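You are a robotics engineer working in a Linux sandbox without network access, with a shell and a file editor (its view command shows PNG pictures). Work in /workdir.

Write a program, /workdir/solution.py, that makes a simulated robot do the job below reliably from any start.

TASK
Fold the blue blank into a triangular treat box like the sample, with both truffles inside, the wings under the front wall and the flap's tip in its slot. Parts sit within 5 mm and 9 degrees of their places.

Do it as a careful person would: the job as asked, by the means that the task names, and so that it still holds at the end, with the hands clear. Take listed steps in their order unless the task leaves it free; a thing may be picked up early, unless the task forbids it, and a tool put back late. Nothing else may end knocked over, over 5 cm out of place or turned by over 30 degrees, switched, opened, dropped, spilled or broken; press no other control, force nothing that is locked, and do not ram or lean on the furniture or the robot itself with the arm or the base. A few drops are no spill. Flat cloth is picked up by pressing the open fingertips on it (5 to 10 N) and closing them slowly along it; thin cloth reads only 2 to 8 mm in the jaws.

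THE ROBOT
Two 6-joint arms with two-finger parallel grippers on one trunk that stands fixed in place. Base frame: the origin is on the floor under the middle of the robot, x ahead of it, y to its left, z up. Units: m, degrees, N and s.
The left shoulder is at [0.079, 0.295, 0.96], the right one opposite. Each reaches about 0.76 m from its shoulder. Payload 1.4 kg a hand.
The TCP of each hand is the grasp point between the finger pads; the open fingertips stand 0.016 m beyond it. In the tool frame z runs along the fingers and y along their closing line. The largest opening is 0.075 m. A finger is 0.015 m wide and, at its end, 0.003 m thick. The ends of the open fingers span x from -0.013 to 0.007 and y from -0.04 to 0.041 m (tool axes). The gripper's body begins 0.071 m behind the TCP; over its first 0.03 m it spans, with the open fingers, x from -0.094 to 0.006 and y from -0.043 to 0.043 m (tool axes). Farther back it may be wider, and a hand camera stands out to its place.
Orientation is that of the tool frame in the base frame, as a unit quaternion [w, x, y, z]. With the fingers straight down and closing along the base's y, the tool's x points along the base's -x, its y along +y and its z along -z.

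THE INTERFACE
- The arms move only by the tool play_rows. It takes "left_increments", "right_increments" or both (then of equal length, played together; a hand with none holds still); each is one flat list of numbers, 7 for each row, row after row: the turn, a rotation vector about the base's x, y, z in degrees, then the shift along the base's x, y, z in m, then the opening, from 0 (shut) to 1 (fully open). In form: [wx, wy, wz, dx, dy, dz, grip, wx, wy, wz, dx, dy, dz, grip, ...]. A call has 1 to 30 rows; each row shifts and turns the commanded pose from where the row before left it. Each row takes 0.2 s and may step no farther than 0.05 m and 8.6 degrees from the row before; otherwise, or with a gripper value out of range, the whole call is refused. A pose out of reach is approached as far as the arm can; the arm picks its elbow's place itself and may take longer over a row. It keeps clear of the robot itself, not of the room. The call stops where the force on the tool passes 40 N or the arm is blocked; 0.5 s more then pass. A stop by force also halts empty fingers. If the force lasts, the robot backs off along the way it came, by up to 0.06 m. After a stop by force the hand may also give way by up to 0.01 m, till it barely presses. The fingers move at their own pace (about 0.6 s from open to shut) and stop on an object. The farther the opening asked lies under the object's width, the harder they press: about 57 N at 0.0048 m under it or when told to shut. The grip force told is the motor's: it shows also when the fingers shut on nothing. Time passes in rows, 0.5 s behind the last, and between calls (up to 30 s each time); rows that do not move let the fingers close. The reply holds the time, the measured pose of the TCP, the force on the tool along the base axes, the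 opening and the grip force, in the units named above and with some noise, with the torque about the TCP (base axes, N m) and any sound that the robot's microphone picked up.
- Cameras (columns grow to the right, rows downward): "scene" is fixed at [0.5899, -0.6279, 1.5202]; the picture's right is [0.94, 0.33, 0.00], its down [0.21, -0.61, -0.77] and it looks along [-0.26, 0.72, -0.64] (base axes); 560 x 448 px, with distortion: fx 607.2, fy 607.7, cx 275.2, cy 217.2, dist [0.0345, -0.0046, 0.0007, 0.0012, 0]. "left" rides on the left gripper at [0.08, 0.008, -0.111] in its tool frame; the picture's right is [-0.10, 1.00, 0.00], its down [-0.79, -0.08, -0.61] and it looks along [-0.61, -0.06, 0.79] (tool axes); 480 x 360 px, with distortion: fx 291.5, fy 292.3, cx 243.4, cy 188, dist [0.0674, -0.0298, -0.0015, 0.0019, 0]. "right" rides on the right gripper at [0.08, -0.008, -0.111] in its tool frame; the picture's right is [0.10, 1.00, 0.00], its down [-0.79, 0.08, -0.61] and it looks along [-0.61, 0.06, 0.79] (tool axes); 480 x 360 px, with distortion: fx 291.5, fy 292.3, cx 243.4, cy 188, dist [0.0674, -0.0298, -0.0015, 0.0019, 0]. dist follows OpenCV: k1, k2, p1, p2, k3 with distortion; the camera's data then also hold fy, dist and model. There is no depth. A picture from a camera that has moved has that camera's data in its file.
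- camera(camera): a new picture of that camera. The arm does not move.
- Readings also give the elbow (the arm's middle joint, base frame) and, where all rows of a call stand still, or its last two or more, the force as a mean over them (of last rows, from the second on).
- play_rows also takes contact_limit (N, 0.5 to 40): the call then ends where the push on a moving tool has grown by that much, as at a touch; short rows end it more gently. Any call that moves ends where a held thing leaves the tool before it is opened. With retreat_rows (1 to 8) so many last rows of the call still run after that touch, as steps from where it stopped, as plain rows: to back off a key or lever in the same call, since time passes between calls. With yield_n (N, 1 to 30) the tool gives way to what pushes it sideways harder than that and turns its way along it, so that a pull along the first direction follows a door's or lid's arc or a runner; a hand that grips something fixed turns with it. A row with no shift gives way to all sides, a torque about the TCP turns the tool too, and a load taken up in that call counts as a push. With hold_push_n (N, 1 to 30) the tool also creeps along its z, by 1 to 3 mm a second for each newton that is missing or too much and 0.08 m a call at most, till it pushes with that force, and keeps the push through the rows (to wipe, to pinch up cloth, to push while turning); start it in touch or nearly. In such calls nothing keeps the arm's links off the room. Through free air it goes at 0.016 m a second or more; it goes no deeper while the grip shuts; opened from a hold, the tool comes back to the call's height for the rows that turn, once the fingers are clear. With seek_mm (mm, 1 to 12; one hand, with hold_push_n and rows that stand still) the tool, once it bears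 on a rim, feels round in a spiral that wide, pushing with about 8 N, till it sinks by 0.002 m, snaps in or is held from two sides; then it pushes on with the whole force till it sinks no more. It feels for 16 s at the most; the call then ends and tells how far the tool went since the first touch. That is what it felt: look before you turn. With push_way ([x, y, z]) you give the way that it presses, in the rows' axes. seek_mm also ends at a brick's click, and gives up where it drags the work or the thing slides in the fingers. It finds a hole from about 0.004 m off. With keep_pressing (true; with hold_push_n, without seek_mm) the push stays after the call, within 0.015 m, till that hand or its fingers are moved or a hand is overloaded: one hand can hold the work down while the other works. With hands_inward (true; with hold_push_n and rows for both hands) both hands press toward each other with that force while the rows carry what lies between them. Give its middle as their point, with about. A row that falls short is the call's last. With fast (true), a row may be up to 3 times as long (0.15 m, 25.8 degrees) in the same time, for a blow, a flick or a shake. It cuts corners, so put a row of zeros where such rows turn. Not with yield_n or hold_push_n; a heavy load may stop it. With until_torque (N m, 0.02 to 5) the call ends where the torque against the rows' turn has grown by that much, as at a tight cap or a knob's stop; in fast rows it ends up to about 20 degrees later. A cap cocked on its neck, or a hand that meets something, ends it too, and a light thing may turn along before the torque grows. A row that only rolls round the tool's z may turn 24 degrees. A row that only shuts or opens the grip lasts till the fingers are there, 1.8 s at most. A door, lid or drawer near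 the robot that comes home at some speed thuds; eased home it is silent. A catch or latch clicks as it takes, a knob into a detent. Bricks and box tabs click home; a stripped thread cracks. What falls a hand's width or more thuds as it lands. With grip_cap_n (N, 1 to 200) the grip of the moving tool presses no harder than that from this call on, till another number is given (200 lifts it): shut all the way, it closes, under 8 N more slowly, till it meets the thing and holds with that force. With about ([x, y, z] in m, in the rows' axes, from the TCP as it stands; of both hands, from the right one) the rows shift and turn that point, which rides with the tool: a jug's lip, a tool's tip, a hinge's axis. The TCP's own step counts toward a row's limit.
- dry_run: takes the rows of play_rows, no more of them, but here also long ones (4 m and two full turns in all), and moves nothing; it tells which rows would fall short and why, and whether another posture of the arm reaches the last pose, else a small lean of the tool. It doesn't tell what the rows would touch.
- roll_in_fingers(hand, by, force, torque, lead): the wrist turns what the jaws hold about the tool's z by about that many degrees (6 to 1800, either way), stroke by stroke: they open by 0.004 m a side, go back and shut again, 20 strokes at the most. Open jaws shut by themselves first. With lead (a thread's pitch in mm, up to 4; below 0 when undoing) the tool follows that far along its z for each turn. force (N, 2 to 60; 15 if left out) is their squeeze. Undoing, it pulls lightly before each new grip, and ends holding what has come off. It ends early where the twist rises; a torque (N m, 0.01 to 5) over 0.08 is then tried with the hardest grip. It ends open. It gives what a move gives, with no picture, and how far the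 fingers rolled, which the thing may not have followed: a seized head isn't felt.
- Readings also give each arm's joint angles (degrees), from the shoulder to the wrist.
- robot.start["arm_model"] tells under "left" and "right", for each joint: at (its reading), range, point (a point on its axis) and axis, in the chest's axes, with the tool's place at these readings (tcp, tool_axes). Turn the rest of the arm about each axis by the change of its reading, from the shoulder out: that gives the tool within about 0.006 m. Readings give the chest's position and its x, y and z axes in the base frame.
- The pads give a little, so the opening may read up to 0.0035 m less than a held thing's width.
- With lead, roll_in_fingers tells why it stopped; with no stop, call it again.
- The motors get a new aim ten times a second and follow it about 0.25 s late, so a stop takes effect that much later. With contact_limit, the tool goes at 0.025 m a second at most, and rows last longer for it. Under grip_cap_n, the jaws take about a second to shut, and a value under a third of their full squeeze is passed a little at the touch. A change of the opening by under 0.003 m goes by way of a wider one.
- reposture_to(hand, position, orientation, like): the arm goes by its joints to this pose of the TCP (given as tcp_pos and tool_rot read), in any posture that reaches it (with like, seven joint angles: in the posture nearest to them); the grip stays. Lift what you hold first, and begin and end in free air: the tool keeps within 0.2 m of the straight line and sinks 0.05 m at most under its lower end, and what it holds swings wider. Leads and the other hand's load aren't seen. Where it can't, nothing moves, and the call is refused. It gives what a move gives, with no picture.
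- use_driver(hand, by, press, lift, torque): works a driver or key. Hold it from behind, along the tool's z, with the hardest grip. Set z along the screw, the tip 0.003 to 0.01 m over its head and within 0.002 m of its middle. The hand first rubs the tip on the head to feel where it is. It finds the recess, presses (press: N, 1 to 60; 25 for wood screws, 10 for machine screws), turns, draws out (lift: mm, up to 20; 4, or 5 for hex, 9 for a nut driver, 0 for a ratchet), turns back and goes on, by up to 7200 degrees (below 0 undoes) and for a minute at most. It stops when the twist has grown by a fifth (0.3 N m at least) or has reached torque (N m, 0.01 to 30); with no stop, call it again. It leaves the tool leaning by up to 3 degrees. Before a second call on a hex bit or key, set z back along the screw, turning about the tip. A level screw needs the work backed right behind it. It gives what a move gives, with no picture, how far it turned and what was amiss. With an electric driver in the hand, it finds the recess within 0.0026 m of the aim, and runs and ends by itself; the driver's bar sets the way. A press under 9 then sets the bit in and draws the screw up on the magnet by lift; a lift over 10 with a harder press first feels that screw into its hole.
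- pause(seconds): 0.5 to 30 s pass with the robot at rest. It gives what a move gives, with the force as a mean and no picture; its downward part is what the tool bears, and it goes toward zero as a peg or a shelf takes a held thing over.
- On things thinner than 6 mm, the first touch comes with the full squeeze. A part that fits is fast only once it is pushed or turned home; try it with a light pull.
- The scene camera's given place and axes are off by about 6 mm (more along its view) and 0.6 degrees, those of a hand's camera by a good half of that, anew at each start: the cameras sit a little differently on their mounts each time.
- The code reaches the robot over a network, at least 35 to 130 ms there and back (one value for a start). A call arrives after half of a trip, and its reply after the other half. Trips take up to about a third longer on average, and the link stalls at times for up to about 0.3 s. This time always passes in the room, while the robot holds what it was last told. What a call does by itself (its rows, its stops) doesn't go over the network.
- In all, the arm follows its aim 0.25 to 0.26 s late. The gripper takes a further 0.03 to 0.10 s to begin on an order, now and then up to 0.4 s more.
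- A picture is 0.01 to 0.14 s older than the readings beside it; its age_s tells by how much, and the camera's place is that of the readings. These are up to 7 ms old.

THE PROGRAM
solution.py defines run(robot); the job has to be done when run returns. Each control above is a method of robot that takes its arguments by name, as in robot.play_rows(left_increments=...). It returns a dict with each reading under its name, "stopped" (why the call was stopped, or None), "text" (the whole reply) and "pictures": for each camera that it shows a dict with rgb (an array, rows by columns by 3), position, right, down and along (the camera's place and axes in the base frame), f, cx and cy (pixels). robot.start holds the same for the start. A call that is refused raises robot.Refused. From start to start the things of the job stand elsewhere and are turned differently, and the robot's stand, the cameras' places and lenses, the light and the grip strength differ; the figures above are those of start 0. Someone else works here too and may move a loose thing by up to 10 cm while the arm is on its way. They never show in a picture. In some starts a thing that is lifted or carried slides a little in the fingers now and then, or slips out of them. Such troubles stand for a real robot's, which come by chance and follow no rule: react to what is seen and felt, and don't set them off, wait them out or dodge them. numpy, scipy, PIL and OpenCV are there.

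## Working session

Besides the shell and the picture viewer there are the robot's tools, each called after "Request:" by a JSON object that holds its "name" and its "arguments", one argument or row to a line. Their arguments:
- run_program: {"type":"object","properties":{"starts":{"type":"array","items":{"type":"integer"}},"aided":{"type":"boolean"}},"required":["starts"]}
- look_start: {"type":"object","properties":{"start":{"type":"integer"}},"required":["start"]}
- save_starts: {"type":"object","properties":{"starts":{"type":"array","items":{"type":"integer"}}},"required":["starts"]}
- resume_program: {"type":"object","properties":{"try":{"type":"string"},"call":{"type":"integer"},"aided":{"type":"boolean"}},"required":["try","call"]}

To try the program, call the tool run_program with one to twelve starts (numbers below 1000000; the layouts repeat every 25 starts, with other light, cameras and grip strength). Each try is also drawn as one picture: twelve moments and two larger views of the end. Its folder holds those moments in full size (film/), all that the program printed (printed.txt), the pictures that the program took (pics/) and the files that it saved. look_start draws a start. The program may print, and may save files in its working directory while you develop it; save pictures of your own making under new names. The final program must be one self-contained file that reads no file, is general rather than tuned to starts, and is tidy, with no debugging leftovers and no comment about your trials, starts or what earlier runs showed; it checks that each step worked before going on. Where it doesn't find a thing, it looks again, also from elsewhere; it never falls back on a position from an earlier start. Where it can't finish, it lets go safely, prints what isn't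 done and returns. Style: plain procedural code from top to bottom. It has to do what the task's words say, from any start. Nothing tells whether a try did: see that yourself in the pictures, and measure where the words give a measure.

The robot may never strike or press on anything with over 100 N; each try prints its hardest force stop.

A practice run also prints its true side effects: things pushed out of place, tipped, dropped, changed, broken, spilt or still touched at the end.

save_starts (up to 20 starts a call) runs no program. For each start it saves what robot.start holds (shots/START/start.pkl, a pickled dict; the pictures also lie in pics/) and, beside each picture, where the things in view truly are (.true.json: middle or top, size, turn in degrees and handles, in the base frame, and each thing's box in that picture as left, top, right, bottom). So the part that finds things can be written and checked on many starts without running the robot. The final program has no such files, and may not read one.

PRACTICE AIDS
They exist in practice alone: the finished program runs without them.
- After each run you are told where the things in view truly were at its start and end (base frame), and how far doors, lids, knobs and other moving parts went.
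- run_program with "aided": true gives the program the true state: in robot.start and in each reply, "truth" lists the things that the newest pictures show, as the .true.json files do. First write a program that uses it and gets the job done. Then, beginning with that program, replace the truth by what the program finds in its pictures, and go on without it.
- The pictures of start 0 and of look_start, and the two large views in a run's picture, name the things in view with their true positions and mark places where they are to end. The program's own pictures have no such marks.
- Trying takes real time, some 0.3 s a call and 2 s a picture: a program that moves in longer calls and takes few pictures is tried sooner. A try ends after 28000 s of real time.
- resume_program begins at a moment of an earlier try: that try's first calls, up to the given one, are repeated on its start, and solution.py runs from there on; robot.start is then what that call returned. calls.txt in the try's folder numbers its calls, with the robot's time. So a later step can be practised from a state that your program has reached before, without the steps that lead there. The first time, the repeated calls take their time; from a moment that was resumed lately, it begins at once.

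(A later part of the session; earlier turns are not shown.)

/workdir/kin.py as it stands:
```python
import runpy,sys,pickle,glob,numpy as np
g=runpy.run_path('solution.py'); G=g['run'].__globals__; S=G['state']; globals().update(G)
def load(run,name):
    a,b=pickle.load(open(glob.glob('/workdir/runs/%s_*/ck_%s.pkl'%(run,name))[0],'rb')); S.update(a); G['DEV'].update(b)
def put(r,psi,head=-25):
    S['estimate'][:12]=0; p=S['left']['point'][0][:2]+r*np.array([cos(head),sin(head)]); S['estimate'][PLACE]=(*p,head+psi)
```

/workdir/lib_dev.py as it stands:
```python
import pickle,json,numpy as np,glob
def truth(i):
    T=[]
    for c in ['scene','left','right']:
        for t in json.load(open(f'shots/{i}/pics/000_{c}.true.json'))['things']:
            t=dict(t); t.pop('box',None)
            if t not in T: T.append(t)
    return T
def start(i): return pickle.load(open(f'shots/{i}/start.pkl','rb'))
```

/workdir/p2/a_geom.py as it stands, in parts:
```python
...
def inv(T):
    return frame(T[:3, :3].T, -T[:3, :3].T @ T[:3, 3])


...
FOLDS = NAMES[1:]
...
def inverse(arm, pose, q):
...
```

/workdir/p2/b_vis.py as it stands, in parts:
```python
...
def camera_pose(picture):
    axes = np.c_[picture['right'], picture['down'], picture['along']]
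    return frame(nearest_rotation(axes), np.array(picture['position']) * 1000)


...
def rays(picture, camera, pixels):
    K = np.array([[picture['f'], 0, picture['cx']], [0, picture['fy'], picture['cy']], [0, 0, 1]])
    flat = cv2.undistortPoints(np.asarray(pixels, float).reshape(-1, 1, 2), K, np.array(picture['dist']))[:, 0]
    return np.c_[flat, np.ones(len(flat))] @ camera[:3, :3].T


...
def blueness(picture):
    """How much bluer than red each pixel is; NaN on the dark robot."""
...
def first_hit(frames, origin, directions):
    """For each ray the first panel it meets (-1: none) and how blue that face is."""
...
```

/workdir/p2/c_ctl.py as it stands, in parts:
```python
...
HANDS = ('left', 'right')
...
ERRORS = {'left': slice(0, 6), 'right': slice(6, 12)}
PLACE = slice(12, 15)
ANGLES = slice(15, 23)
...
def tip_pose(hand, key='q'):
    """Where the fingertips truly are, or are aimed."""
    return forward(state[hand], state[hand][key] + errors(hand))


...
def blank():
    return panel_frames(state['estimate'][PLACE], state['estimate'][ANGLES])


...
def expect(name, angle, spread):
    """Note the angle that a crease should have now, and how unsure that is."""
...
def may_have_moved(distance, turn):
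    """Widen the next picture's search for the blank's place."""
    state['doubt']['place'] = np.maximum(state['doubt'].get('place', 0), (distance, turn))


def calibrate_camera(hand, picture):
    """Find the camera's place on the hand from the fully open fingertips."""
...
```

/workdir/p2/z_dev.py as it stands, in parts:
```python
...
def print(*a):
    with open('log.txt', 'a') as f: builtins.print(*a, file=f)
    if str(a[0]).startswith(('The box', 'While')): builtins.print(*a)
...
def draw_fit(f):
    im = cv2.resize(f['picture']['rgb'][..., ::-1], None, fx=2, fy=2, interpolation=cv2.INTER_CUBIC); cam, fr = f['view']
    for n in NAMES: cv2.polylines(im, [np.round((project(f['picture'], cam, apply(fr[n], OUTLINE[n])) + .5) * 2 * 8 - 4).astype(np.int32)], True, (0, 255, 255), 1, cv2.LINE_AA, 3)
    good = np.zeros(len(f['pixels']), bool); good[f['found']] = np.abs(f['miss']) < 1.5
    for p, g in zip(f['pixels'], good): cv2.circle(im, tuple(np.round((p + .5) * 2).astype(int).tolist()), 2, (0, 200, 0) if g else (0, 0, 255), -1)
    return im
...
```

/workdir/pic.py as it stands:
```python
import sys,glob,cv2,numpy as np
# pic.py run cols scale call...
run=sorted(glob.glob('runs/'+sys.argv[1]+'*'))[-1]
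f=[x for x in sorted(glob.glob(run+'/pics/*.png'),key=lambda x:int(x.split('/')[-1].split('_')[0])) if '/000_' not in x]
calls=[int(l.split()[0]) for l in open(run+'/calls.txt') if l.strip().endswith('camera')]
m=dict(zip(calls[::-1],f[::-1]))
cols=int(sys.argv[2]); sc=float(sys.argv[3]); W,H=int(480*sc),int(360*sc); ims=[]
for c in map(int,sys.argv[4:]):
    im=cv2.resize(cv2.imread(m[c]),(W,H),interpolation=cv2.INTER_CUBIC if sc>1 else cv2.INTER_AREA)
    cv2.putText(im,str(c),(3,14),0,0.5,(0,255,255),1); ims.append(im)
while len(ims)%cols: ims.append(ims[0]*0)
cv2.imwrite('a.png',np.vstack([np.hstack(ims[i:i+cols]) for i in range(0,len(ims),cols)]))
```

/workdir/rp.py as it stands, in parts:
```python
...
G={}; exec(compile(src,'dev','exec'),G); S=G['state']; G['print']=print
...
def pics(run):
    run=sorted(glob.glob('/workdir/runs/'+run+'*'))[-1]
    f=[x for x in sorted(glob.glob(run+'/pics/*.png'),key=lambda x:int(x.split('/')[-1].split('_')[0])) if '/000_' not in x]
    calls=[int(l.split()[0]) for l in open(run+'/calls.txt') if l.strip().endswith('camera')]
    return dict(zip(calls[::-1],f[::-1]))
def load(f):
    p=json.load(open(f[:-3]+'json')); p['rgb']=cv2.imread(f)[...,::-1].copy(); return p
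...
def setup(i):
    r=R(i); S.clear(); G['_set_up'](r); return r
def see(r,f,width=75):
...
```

View /workdir/a.png

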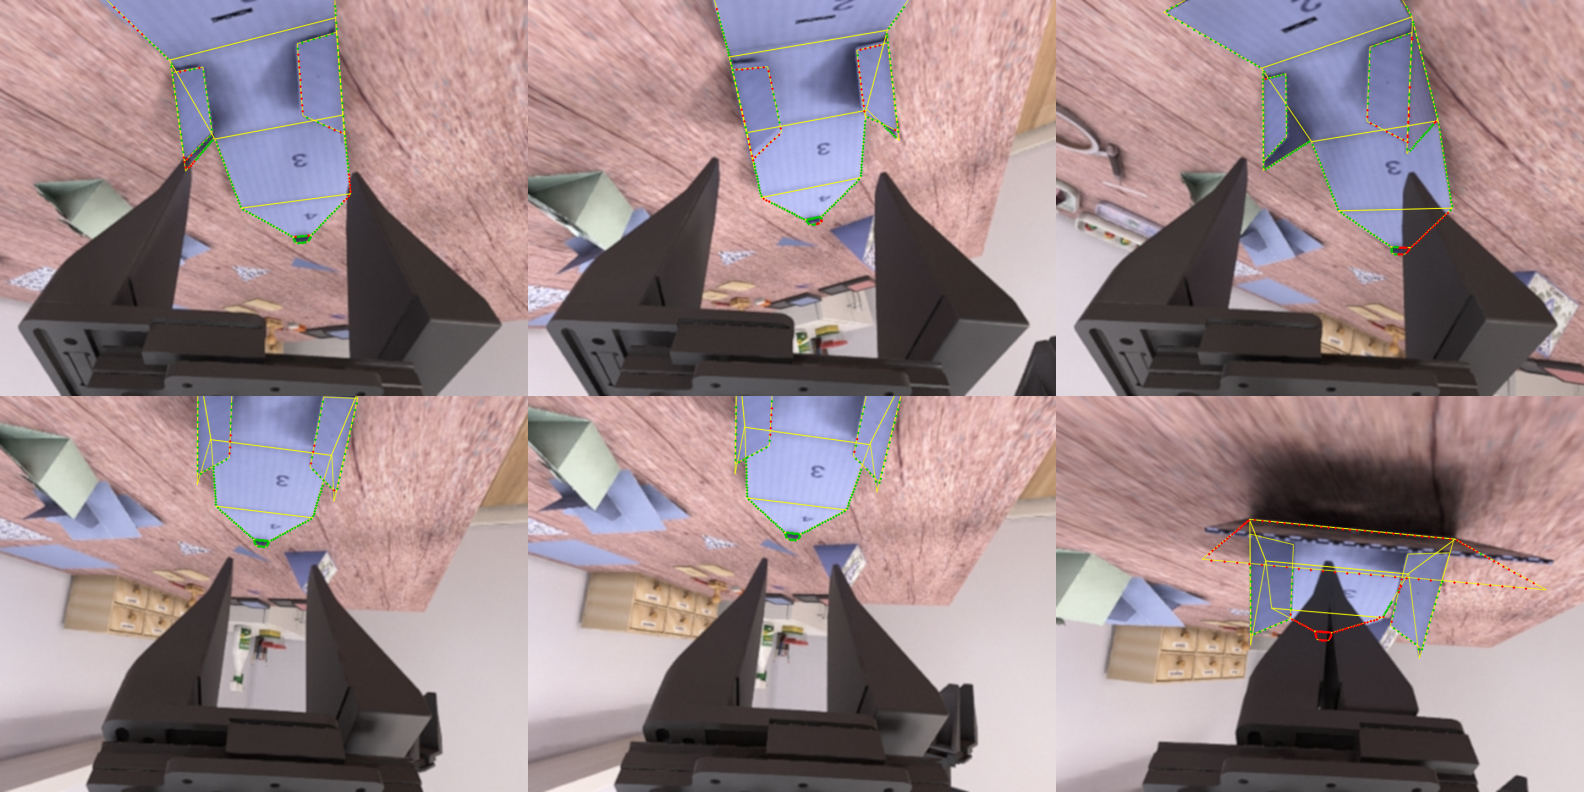

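```bash
cd /workdir && cat > t8.py <<'EOF'
from rp import *
r=setup(107)
ends = np.array([[2, -39.3, 0], [2, 39.3, 0]])
def cal(h,p):
    S[h]['mount']=S[h]['mount_read']
    if not calibrate_camera(h,p): return None
    return S[h]['mount'][:3,3]-S[h]['mount_read'][:3,3]
for run in sorted(glob.glob('runs/086*')+glob.glob('runs/085*')):
    for h in HANDS:
        fs=sorted(glob.glob(run+'/pics/*_%s.png'%h),key=lambda x:int(x.split('/')[-1].split('_')[0]))
        ms=[cal(h,load(f)) for f in fs]
        good=np.array([m for m in ms if m is not None]); med=np.median(good,0); d=np.linalg.norm(good-med,axis=1)
        first=[m for m in ms[1:] if m is not None][0]
        print(run[5:],h[0],'n',len(good),'med',med,'start',None if ms[0] is None else ms[0]-med,'used',first-med,'p50 %.1f p80 %.1f max %.0f'%(*np.percentile(d,[50,80]),d.max()))
EOF
python3 t8.py
```

```text
085_start23 l n 38 med [-0.5 -1.6  0.7] start [-0.  -0.   0.2] used [0. 0. 0.] p50 0.2 p80 0.8 max 75
085_start23 r n 18 med [ 1.7  3.2 -2.8] start [-0.2  0.1  0.4] used [-0.2  0.1  0.4] p50 0.2 p80 0.6 max 76
085_start24 l n 33 med [ 6.8 -2.9 -0.5] start [-0.2 -0.   0.2] used [-0.3 -0.   0.2] p50 0.3 p80 0.6 max 54
085_start24 r n 14 med [ 1.5 -2.  -4.5] start [-0.1  0.   0.2] used [-0.1 -0.   0.2] p50 0.2 p80 42.7 max 83
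085_start25 l n 41 med [-3.8  0.6  3.6] start [-0.4 -0.2  0.7] used [ 0.1  0.  -0.1] p50 0.5 p80 20.6 max 89
085_start25 r n 12 med [ 0.4 -1.4  5.7] start [-0.1  0.1  0. ] used [-0.2  0.1  0.3] p50 0.6 p80 17.0 max 90
085_start26 l n 43 med [-5.2  3.8  4.2] start [-0.1  0.   0.1] used [-0.3 -0.  -0.2] p50 0.4 p80 13.3 max 94
085_start26 r n 15 med [ 3.6  3.8 -1.3] start [ 0.  -0.1 -0.1] used [-0.2  0.1  0.2] p50 0.1 p80 0.3 max 72
085_start27 l n 52 med [ 4.3  0.1 -2.4] start [-0.1 -0.   0.2] used [ 0.   0.  -0.2] p50 0.3 p80 0.7 max 78
085_start27 r n 19 med [1.6 1.4 4.4] start [-0.3 -0.   0.5] used [-2.4  0.9  2.3] p50 0.4 p80 1.8 max 89
085_start28 l n 33 med [ 2.2 -2.4  3.3] start [-0.1 -0.   0. ] used [-0.1 -0.   0.1] p50 0.2 p80 0.3 max 23
085_start28 r n 18 med [ 1.4 -0.4 -0.5] start [-0.1  0.   0.1] used [0.  0.  0.1] p50 0.1 p80 0.6 max 85
085_start29 l n 49 med [2.  0.3 0.2] start [ 0.  -0.  -0.1] used [-0. -0.  0.] p50 0.1 p80 0.6 max 88
085_start29 r n 17 med [-6.4  0.8  3. ] start [ 0.1 -0.  -0.1] used [-0.1  0.   0.2] p50 0.4 p80 63.5 max 96
085_start33 l n 32 med [ 4.1 -0.4 -0.8] start [-0.1  0.  -0.1] used [ 0.2  0.1 -0.3] p50 0.2 p80 0.5 max 24
085_start33 r n 16 med [-0.3 -0.   4.7] start [-0.4  0.1  1. ] used [-0.5  0.1  0.9] p50 0.8 p80 5.6 max 85
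086_start100 l n 48 med [-2.4  2.6  5.2] start [ 0.   0.1 -0.1] used [-0.2  0.   0.2] p50 0.2 p80 14.6 max 85
086_start100 r n 11 med [ 2.9 -0.8 -4.4] start [-0.   0.1  0.2] used [0. 0. 0.] p50 0.3 p80 8.4 max 66
086_start101 l n 34 med [ 5.7 -0.4 -2.7] start None used [-0.1 -0.1  0.2] p50 0.4 p80 0.8 max 29
086_start101 r n 11 med [-0.3 -0.4 -3.3] start [-0.2  0.1  0.2] used [-0.   0.   0.2] p50 0.2 p80 0.3 max 86
086_start102 l n 45 med [-5.2  1.4  6.7] start [-0.3 -0.   0.5] used [-0.3 -0.   0.5] p50 0.5 p80 1.3 max 94
086_start102 r n 9 med [-0.   0.3  0.7] start [-0.2  0.   0.3] used [-0.3 -0.   0.4] p50 0.4 p80 2.3 max 90
086_start103 l n 35 med [-0.7 -2.9  4.6] start [-0.2  0.   0.5] used [-0.2  0.1  0.5] p50 0.5 p80 0.7 max 82
086_start103 r n 10 med [ 3.8 -0.4 -6.1] start [-0.2  0.   0.3] used [-0. -0. -0.] p50 0.2 p80 15.8 max 78
086_start104 l n 46 med [ 1.2 -0.2 -4.5] start [-0.1 -0.1  0.1] used [-0.2 -0.   0.3] p50 0.4 p80 5.0 max 84
086_start104 r n 10 med [ 3.2  1.8 -0.7] start [-0.3  0.1  0.5] used [-0.4 -0.1  0.4] p50 0.5 p80 0.6 max 80
086_start105 l n 41 med [-1.9 -1.3 -0.6] start [-0.  -0.1  0.2] used [-0.  -0.   0.3] p50 0.3 p80 23.3 max 87
086_start105 r n 7 med [ 1.9 -3.3  2. ] start [-0.1  0.   0. ] used [-0.1 -0.   0.3] p50 0.3 p80 0.4 max 1
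086_start106 l n 42 med [ 5.2  2.1 -4.8] start [-0.1 -0.1  0.2] used [ 0. -0.  0.] p50 0.3 p80 0.9 max 25
086_start106 r n 9 med [2.2 1.9 0.7] start None used [-0.1  0.   0.2] p50 0.2 p80 34.0 max 86
086_start107 l n 44 med [ 0.1  3.8 -0.9] start [-0.1 -0.  -0. ] used [ 0.6  0.1 -1. ] p50 0.2 p80 0.9 max 76
086_start107 r n 4 med [ 1.3 -1.4 -3.9] start [-0.   0.1  0. ] used [  3.5  -7.5 -20. ] p50 0.2 p80 8.8 max 22
086_start108 l n 41 med [-2.8 -1.2 -2.8] start [-0.3 -0.   0.7] used [-0.2  0.   0.5] p50 0.7 p80 81.7 max 87
086_start108 r n 10 med [ 2.3  0.4 -3.7] start [-0.   0.1  0.1] used [-0. -0.  0.] p50 0.1 p80 0.2 max 51
086_start109 l n 66 med [ 0.3  2.2 -1.7] start [-0.4 -0.1  0.4] used [ 0. -0. -0.] p50 0.4 p80 21.7 max 85
086_start109 r n 9 med [ 2.2 -2.  -3. ] start None used [-0.   0.   0.2] p50 0.5 p80 77.7 max 79
```

```bash
cd /workdir && python pic.py 086_start102 5 0.66 332 342 344 355 357 359 369 371 374 376 378 380 382 384 392 394 406 423 433 449
```

```text
(no output)
```

View /workdir/a.png

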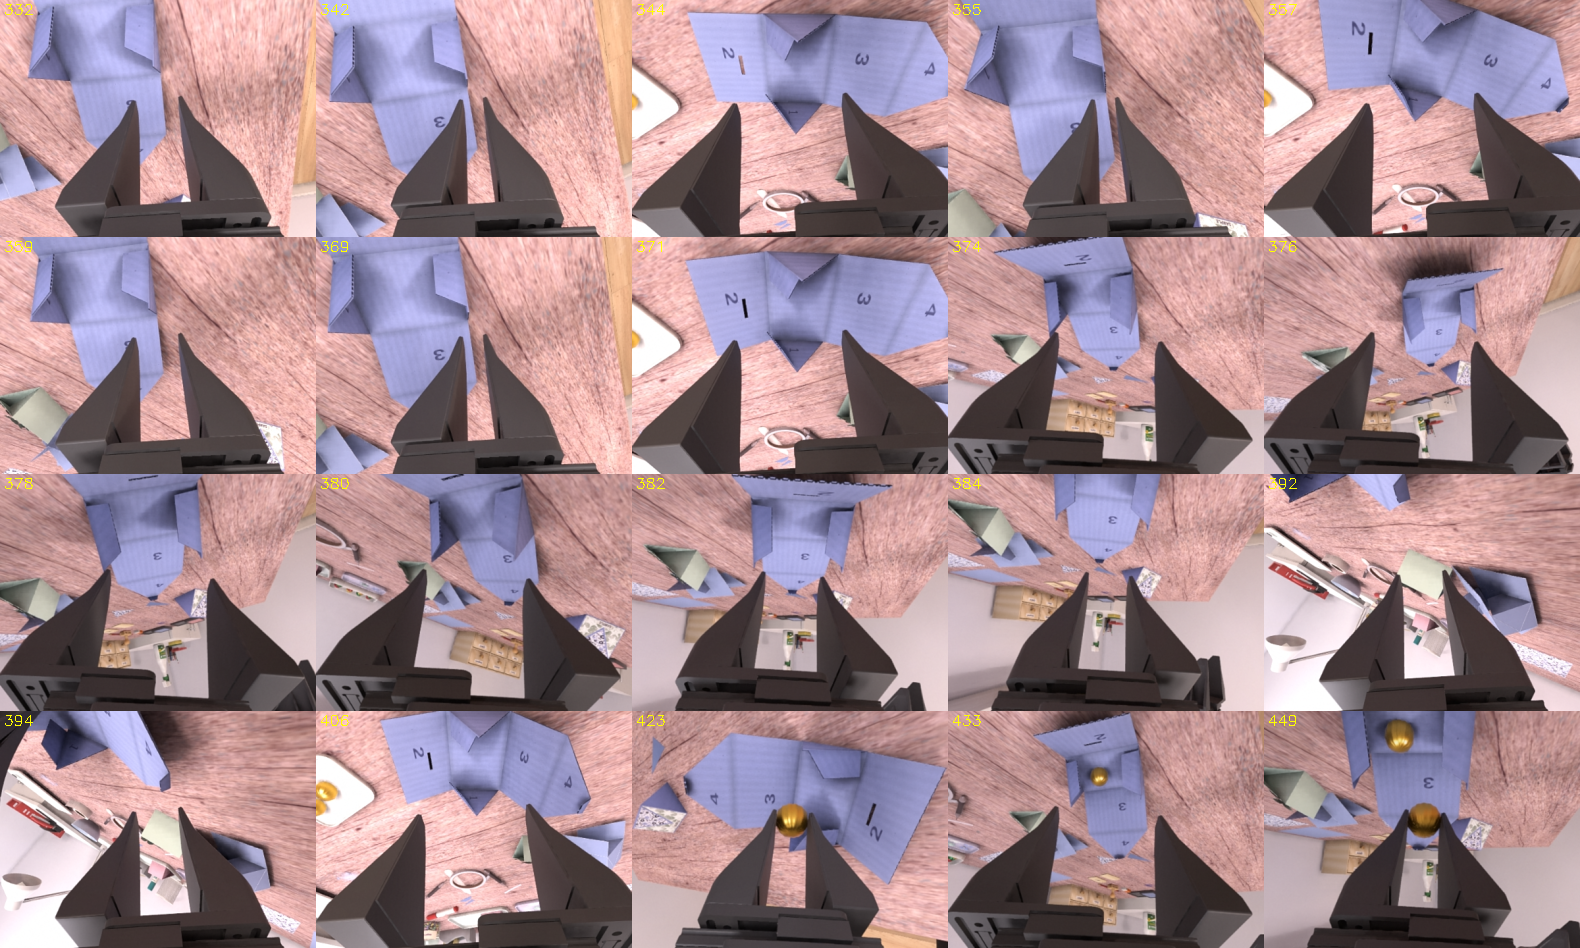

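```bash
cd /workdir && cat > t9.py <<'EOF'
from rp import *
P=pics('086_start102'); r=setup(102)
ang=dict(zip(FOLDS,[28,19.4,0,95,91.5,92.6,70,82]))
S['estimate'][PLACE]=(461,150,-35); S['estimate'][ANGLES]=[ang[n] for n in FOLDS]
for n in FOLDS: S['doubt'][n]=6
ims=[]
calibrate_camera('left',load(P[344])); S['left']['seen']=True
for c in (371,359,369,371,374,376,378,380,382,384,392,394,'s',406,423,433,449,459,462,465):
    if c=='s': expect('back',55,6); may_have_moved(8,4); continue
    h,ok,f=see(r,P[c]); a=S[h]
    print(c,h[0],ok,'%d/%d b%.1f'%(f['matched'].sum(),f['shown'].sum(),f['blur']) if f else '','err',S['estimate'][ERRORS[h]],'pl',S['estimate'][PLACE],'ang',S['estimate'][ANGLES].round(),'q',np.degrees(a['q']).round())
    if f and c in (374,376,378,382,392,406,433,459,462): ims.append(draw_fit(f))
    if not ok: may_have_moved(60,25)
ims+=[ims[0]*0]*(-len(ims)%3)
im=np.vstack([np.hstack(ims[i:i+3]) for i in range(0,len(ims),3)]); cv2.imwrite('a.png',cv2.resize(im,None,fx=.5,fy=.5,interpolation=cv2.INTER_AREA))
EOF
python3 t9.py
```

```text
371 l True 159/161 b36.7 err [ 0.5  0.1  0.2  1.3  0.  -3.2] pl [464.6 152.  -31.8] ang [33. 20.  3. 93. 92. 93. 70. 81.] q [20. 41. 76. 56. 88. -1.]
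359 l True 117/117 b10.3 err [ 0.3  0.1  0.2  0.7  0.  -2.4] pl [452.9 152.7 -44.6] ang [33. 20.  3. 93. 92. 93. 67. 81.] q [11. 34. 90. 55. 93. 59.]
369 l True 121/121 b7.6 err [ 0.5  0.2  0.3  0.7  0.7 -2.7] pl [458.4 150.4 -31.4] ang [33. 19.  3. 93. 92. 93. 66. 81.] q [12. 42. 80. 65. 93. 74.]
371 l True 161/163 b5.8 err [ 0.8  0.3 -0.2  1.4  0.2  1.2] pl [463.6 147.9 -27.8] ang [33. 20.  2. 93. 92. 93. 66. 81.] q [20. 41. 76. 56. 88. -1.]
374 r False  err [0. 0. 0. 0. 0. 0.] pl [463.6 147.9 -27.8] ang [33. 20.  2. 93. 92. 93. 66. 81.] q [49. 49. 65. 38. 89. -0.]
376 r True 169/176 b36.0 err [ 0.1 -0.  -0.1 -0.6  3.4 -1.5] pl [476.9 141.9 -23.4] ang [32. 19.  2. 96. 92. 93. 67. 82.] q [ 30.  55.  51.  56.  58. -26.]
378 r True 128/129 b4.6 err [ 0.3  0.3 -0.3 -2.   4.1  1.5] pl [488.2 145.5 -26.4] ang [32. 19.  2. 95. 92. 93. 67. 82.] q [ 38.  62.  44.  46.  62. -12.]
380 r True 150/151 b2.4 err [ 0.1  0.1  0.3 -2.6  4.1  2. ] pl [488.4 145.5 -27. ] ang [32. 20.  1. 95. 92. 93. 67. 82.] q [ 54.  59.  48.  45. 106.   9.]
382 r True 131/145 b1.9 err [ 0.2  0.3  0.1 -2.3  4.1  2.1] pl [488.4 145.4 -27. ] ang [32. 19.  1. 93. 92. 93. 67. 82.] q [ 40.  46.  75.  23.  71. -18.]
384 r True 106/107 b1.2 err [ 0.2  0.2  0.2 -2.3  4.2  2.1] pl [488.2 145.3 -27. ] ang [32. 19.  1. 94. 92. 93. 67. 82.] q [ 42.  42.  77.  22.  72. -18.]
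392 l True 68/68 b14.3 err [-1.   0.3 -0.4  0.9 -0.1  2.4] pl [471.6 158.7 -25. ] ang [32. 19.  1. 93. 92. 93. 67. 82.] q [-11.  64.  45.  61.  47. -29.]
394 l True 92/92 b2.2 err [-0.9  0.2 -0.   0.9 -0.2  2.4] pl [471.1 159.7 -25.1] ang [32. 19.  1. 93. 92. 93. 67. 82.] q [-12.  55.  64.  54.  47. -28.]
406 l True 174/174 b3.1 err [-1.   0.2  0.   1.1 -0.   2.2] pl [468.3 159.4 -24.8] ang [32. 53.  1. 93. 92. 93. 67. 83.] q [20. 30. 83. 54. 89. -1.]
423 r True 166/180 b3.6 err [ 2.5 -0.3  0.9 -2.7  4.1  2.4] pl [468.5 161.4 -25. ] ang [32. 54.  1. 93. 92. 93. 67. 83.] q [  50.   49.   77.   21.   87. -104.]
433 r True 107/138 b1.5 err [ 2.3 -0.1  0.5 -2.2  3.7  2.6] pl [468.7 162.3 -24.7] ang [56. 53.  1. 94. 92. 93. 54. 83.] q [47. 49. 54. 54. 87. -2.]
449 r True 89/98 b7.6 err [ 2.3  0.   0.6 -3.   3.4  2.9] pl [470.2 167.3 -22.2] ang [56. 53.  0. 95. 91. 93. 57. 83.] q [ 45.  53.  65.  23.  76. -11.]
459 r True 103/119 b9.3 err [ 2.4  0.3  0.7 -4.1  3.7  2.4] pl [462.4 164.1 -34.2] ang [56. 53.  0. 95. 92. 93. 57. 83.] q [47. 50. 52. 55. 86. -3.]
462 r True 87/104 b2.5 err [ 2.5  0.3  0.7 -3.6  3.8  2.6] pl [462.5 161.  -34.2] ang [56. 53.  0. 96. 92. 93. 58. 83.] q [ 44.  32.  90.  19.  80. -10.]
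465 l True 91/93 b11.1 err [-1.4 -0.1  0.4  0.7  0.3  2. ] pl [459.  159.2 -34.2] ang [33. 53. -0. 96. 91. 93. 70. 83.] q [  2.  41.  71.  52.  70. -32.]
```

View /workdir/a.png

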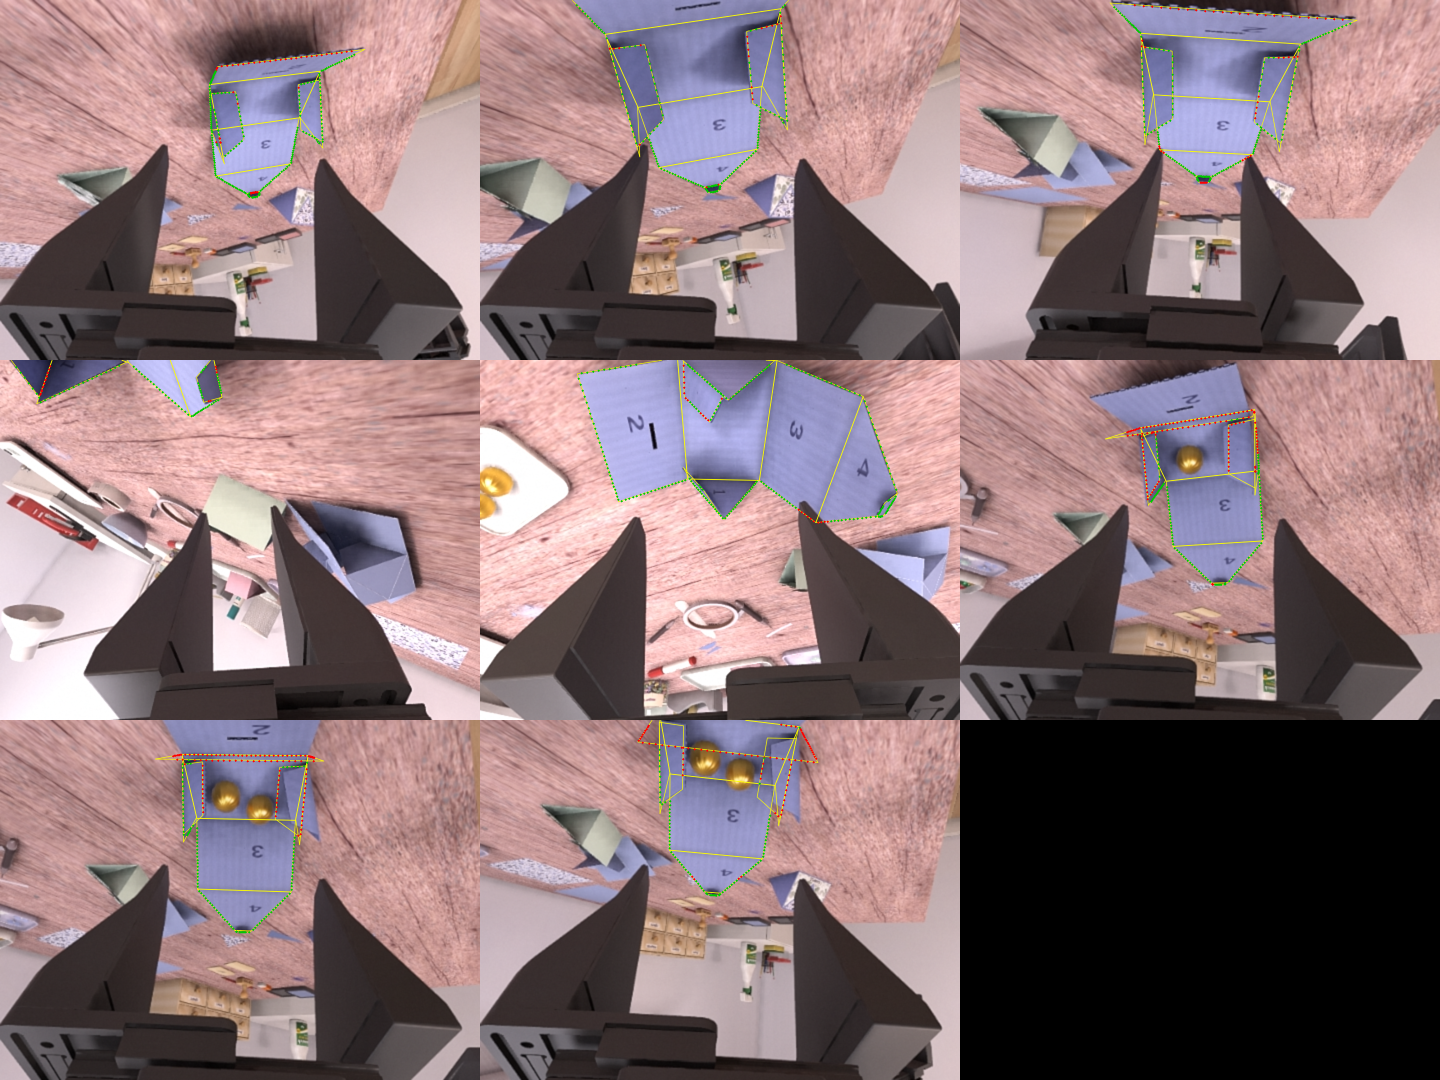

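```bash
cd /workdir && python pic.py 086_start102 5 0.6 157 159 170 172 183 185 187 197 199 201 210 212 214 224 226 228 237 239 241 251
```

```text
(no output)
```

View /workdir/a.png

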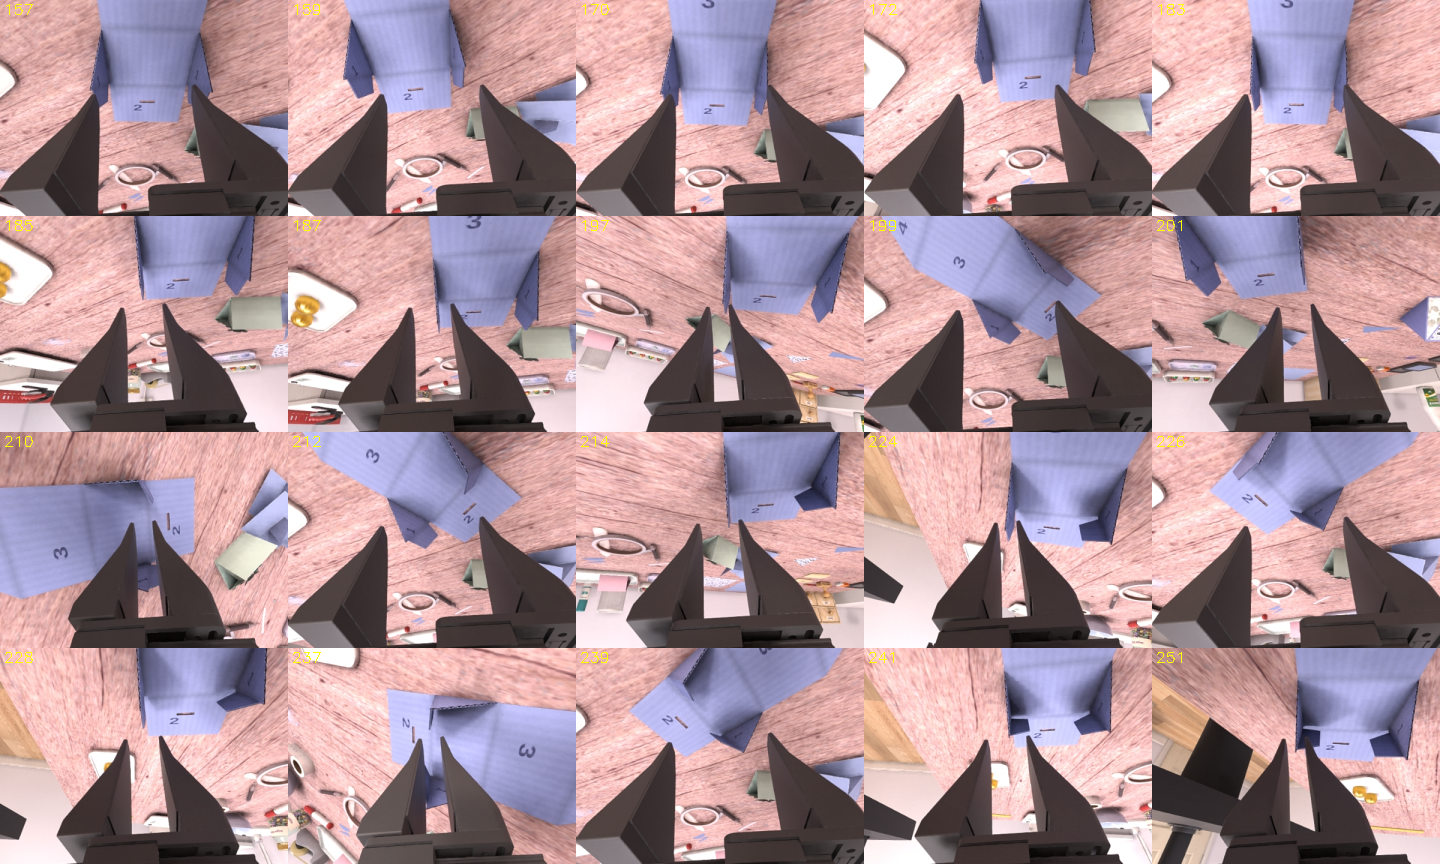

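```bash
cd /workdir && for d in runs/085* runs/081*; do echo -n "$(basename $d): "; sed -n '/CHECKPOINT ends/,/CHECKPOINT wings/p' $d/log.txt | grep -E "rolled|^Ll" | grep -oE "rolled [0-9]+|[LR]wing=[0-9]+|[LR]wing[+-][0-9]+" | tr '\n' ' ' | sed 's/wing//g; s/rolled /|/g'; echo; done
```

```text
085_start23: |158 R=155 R=83 |158 L=155 L=84 
085_start24: |158 R=154 R=82 |158 L=156 L=84 
085_start25: |158 R=155 R=84 |158 L=156 L=84 
085_start26: |158 R=154 R=83 |158 L=156 L=84 
085_start27: |158 R=154 R=82 |158 L=154 L=83 L+10 L+11 
085_start28: |158 R=155 R=83 |158 L=154 L=82 
085_start29: |158 R=156 R=84 |158 L=154 L=82 
085_start33: |158 R=154 R=82 |158 L=156 L=83 L-11 L-11 
081_start13: |158 R=154 R=82 |158 L=155 L=83 L-10 
081_start14: |158 R=155 R=83 |158 L=142 L=75 
081_start15: |158 R=129 R=68 |158 R=153 R=82 |158 L=154 L=83 
081_start16: |158 R=154 R=82 |158 L=155 L=83 
081_start18: |158 R=155 R=83 |158 L=155 L=83 L-83 L-83 L-80 L-80 L-80 L-81 L-83 L-94 L-94 L-87 L-74 L-71 L-68 
081_start20: |158 R=154 R=83 |158 L=154 L=82 L+9 L+9 
081_start21: |158 R=156 R=84 |158 L=156 L=84 L+10 
081_start22: |158 R=155 R=83 |158 L=153 L=82 
```

```bash
cd /workdir && cat > t10.py <<'EOF'
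from rp import *
import copy
P=pics('086_start102'); r=setup(102)
ang=dict(zip(FOLDS,[28,19.4,0,95,91.5,92.6,70,82]))
S['estimate'][PLACE]=(461,150,-35); S['estimate'][ANGLES]=[ang[n] for n in FOLDS]
for n in FOLDS: S['doubt'][n]=6
calibrate_camera('left',load(P[344])); S['left']['seen']=True
calibrate_camera('right',load(P[376])); S['right']['seen']=True
for c in (371,374,376,378,380,382,384,392,394,'s',406,423):
    if c=='s': expect('back',55,6); may_have_moved(8,4); continue
    h,ok,f=see(r,P[c]); print(c,ok,'%d/%d'%(f['matched'].sum(),f['shown'].sum()),S['estimate'][12:].round())
import pickle; pickle.dump({k:v for k,v in S.items() if k!='robot'},open('s433.pkl','wb'))
h='right'; r.pic=load(P[433]); a=S[h]; a['q']=inverse(a,camera_pose(r.pic)@inv(a['mount_read']),np.radians([47,49,54,54,87,0]))
G['_look'](h); ims=[]
for f in S['fits']: print(f['x'][12:].round(),f['matched'],f['shown']); ims.append(draw_fit(f)[:480,200:760])
cv2.imwrite('a.png',np.hstack(ims))
EOF
python3 t10.py
```

```text
371 True 159/161 [465. 152. -32.  33.  20.   3.  93.  92.  93.  70.  81.]
374 True 182/185 [471. 154. -27.  32.  20.   2.  96.  92.  93.  69.  81.]
376 True 174/176 [473. 158. -25.  31.  20.   1.  95.  92.  93.  69.  82.]
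378 True 124/126 [473. 159. -25.  31.  20.   1.  95.  92.  93.  69.  83.]
380 True 150/151 [473. 159. -25.  32.  20.   1.  95.  92.  93.  68.  82.]
382 True 131/145 [473. 159. -25.  31.  20.   1.  93.  92.  93.  68.  83.]
384 True 106/107 [473. 158. -25.  31.  19.   1.  94.  92.  93.  68.  83.]
392 True 68/68 [470. 159. -25.  32.  19.   1.  94.  92.  93.  68.  83.]
394 True 92/92 [470. 160. -25.  32.  19.   1.  94.  92.  93.  68.  83.]
406 True 173/173 [468. 159. -25.  32.  53.   1.  94.  92.  93.  68.  83.]
423 True 166/180 [468. 161. -25.  32.  54.   1.  94.  92.  93.  68.  84.]
[469. 162. -25.  33.  53.   1.  95.  92.  93.  68.  84.] [ 0  5 38 35  9 15 11  0  0] [ 3 49 38 35 11 18 19 15  1]
[469. 162. -25.  56.  53.   1.  95.  92.  93.  54.  83.] [ 0  0 38 35  8 15 10  0  0] [ 0  0 38 35 11 17 19 15  1]
```

View /workdir/a.png

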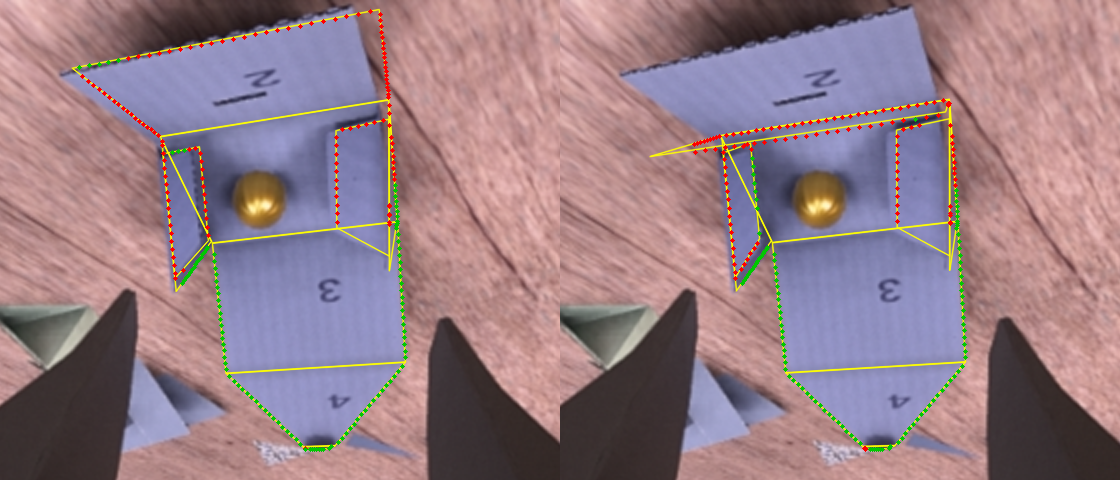

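```bash
cd /workdir; cat evalfit.py; for r in 070 07[4-9] 08[0-5]; do echo -n "$r:$(ls runs/${r}_*/look_*.pkl 2>/dev/null | wc -l) "; done; df -h /workdir | tail -1
```

```text
# evalfit.py [wide] runs... : refit all saved looks; report angle errors
from kin import *
import gzip,time
args=sys.argv[1:]; wide=args[0]=='wide'; args=args[wide:]
E={n:[] for n in FOLDS}; bad=[]; n=0; t0=time.time()
for r in args:
  for f in sorted(glob.glob('runs/%s_*/look_*.pkl'%r)):
    hand,before,pic,truth=pickle.load(gzip.open(f)); S.clear(); S.update(before)
    if not truth: continue
    if wide: S['doubt']={**S['doubt'],**{k:10 for k in FOLDS if k!='tip'}}
    class R:
        def camera(s,camera): return {'pictures':pic}
    S['robot']=R(); ok=G['_look'](hand); fits=S.pop('fits',[]); n+=1
    if not ok: bad.append(f[5:8]+'/'+f[-7:-4]+' fail'); continue
    for k in FOLDS:
        if k in truth:
            e=angle_of(k)-truth[k]['now']; E[k].append(e)
            if abs(e)>(12 if k=='tip' or 'wing' in k else 5): bad.append('%s/%s %s%+.0f'%(f[5:8],f[-7:-4],short(k),e))
print(n,'looks %.1fs each'%((time.time()-t0)/n))
for k in FOLDS: print(k,'mean %.1f'%np.mean(E[k]),np.percentile(np.abs(E[k]),[50,90,98]),end=' | ')
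print(); print(bad)
070:278 07[4-9]:560 08[0-5]:1410 /dev/vda        252G  7.1G   75G   9% /
```

```bash
cd /workdir && cat > t11.py <<'EOF'
from rp import *
import gzip,pickle
for run in sorted(glob.glob('runs/08[15]_*')+glob.glob('runs/07[4-9]_*'))[::1]:
    out=[]
    for want in HANDS:
        lo=[];hi=[]
        for f in sorted(glob.glob(run+'/look_*.pkl'))[::3]:
            hand,before,pic,truth=pickle.load(gzip.open(f))
            if hand!=want or len(lo)>3: continue
            S.clear(); S.update(before); p=pic[hand]
            if not S[hand]['seen']: continue
            cam=tip_pose(hand)@S[hand]['mount']; b=blueness(p); rows,cols=np.mgrid[4:220:8,4:480:8]
            _,level=first_hit(blank(),cam[:3,3],rays(p,cam,np.c_[cols.ravel(),rows.ravel()])); v=b[rows,cols].ravel()
            if (level==1).sum()>50: hi.append(np.nanpercentile(v[level==1],30)); lo.append(np.nanpercentile(v[level==0],60))
        if lo: out.append('%s %.2f %.2f'%(want[0],np.mean(lo),np.mean(hi)))
    print(run[5:8],run[14:],*out,end=' | ')
EOF
python3 t11.py
```

```text
074 9 r -0.07 0.10 | 075 7 | 076 11 l -0.05 0.13 r -0.08 0.10 | 076 12 l -0.06 0.12 r -0.06 0.12 | 076 5 l -0.06 0.12 r -0.04 0.14 | 076 6 l -0.08 0.09 r -0.07 0.10 | 076 7 l -0.08 0.09 r -0.08 0.09 | 076 9 l -0.08 0.09 r -0.08 0.10 | 077 19 | 077 6 | 077 7 | 077 9 | 078 5 l -0.06 0.13 r -0.04 0.14 | 079 5 r -0.04 0.14 | 081 13 l -0.09 0.09 r -0.09 0.08 | 081 14 l -0.07 0.10 r -0.07 0.11 | 081 15 l -0.11 0.06 r -0.11 0.06 | 081 16 l -0.09 0.08 r -0.09 0.09 | 081 18 l -0.09 0.08 r -0.04 0.13 | 081 20 l -0.10 0.08 r -0.08 0.10 | 081 21 l -0.05 0.13 r -0.06 0.12 | 081 22 l -0.05 0.12 r -0.04 0.13 | 085 23 l -0.06 0.12 r -0.04 0.14 | 085 24 l -0.09 0.09 r -0.09 0.09 | 085 25 l -0.10 0.07 r -0.10 0.08 | 085 26 l -0.05 0.13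 r -0.05 0.12 | 085 27 l -0.09 0.09 r -0.08 0.10 | 085 28 l -0.08 0.10 r -0.14 0.04 | 085 29 l -0.05 0.13 r -0.07 0.11 | 085 33 l -0.10 0.08 r -0.10 0.09 | 
```

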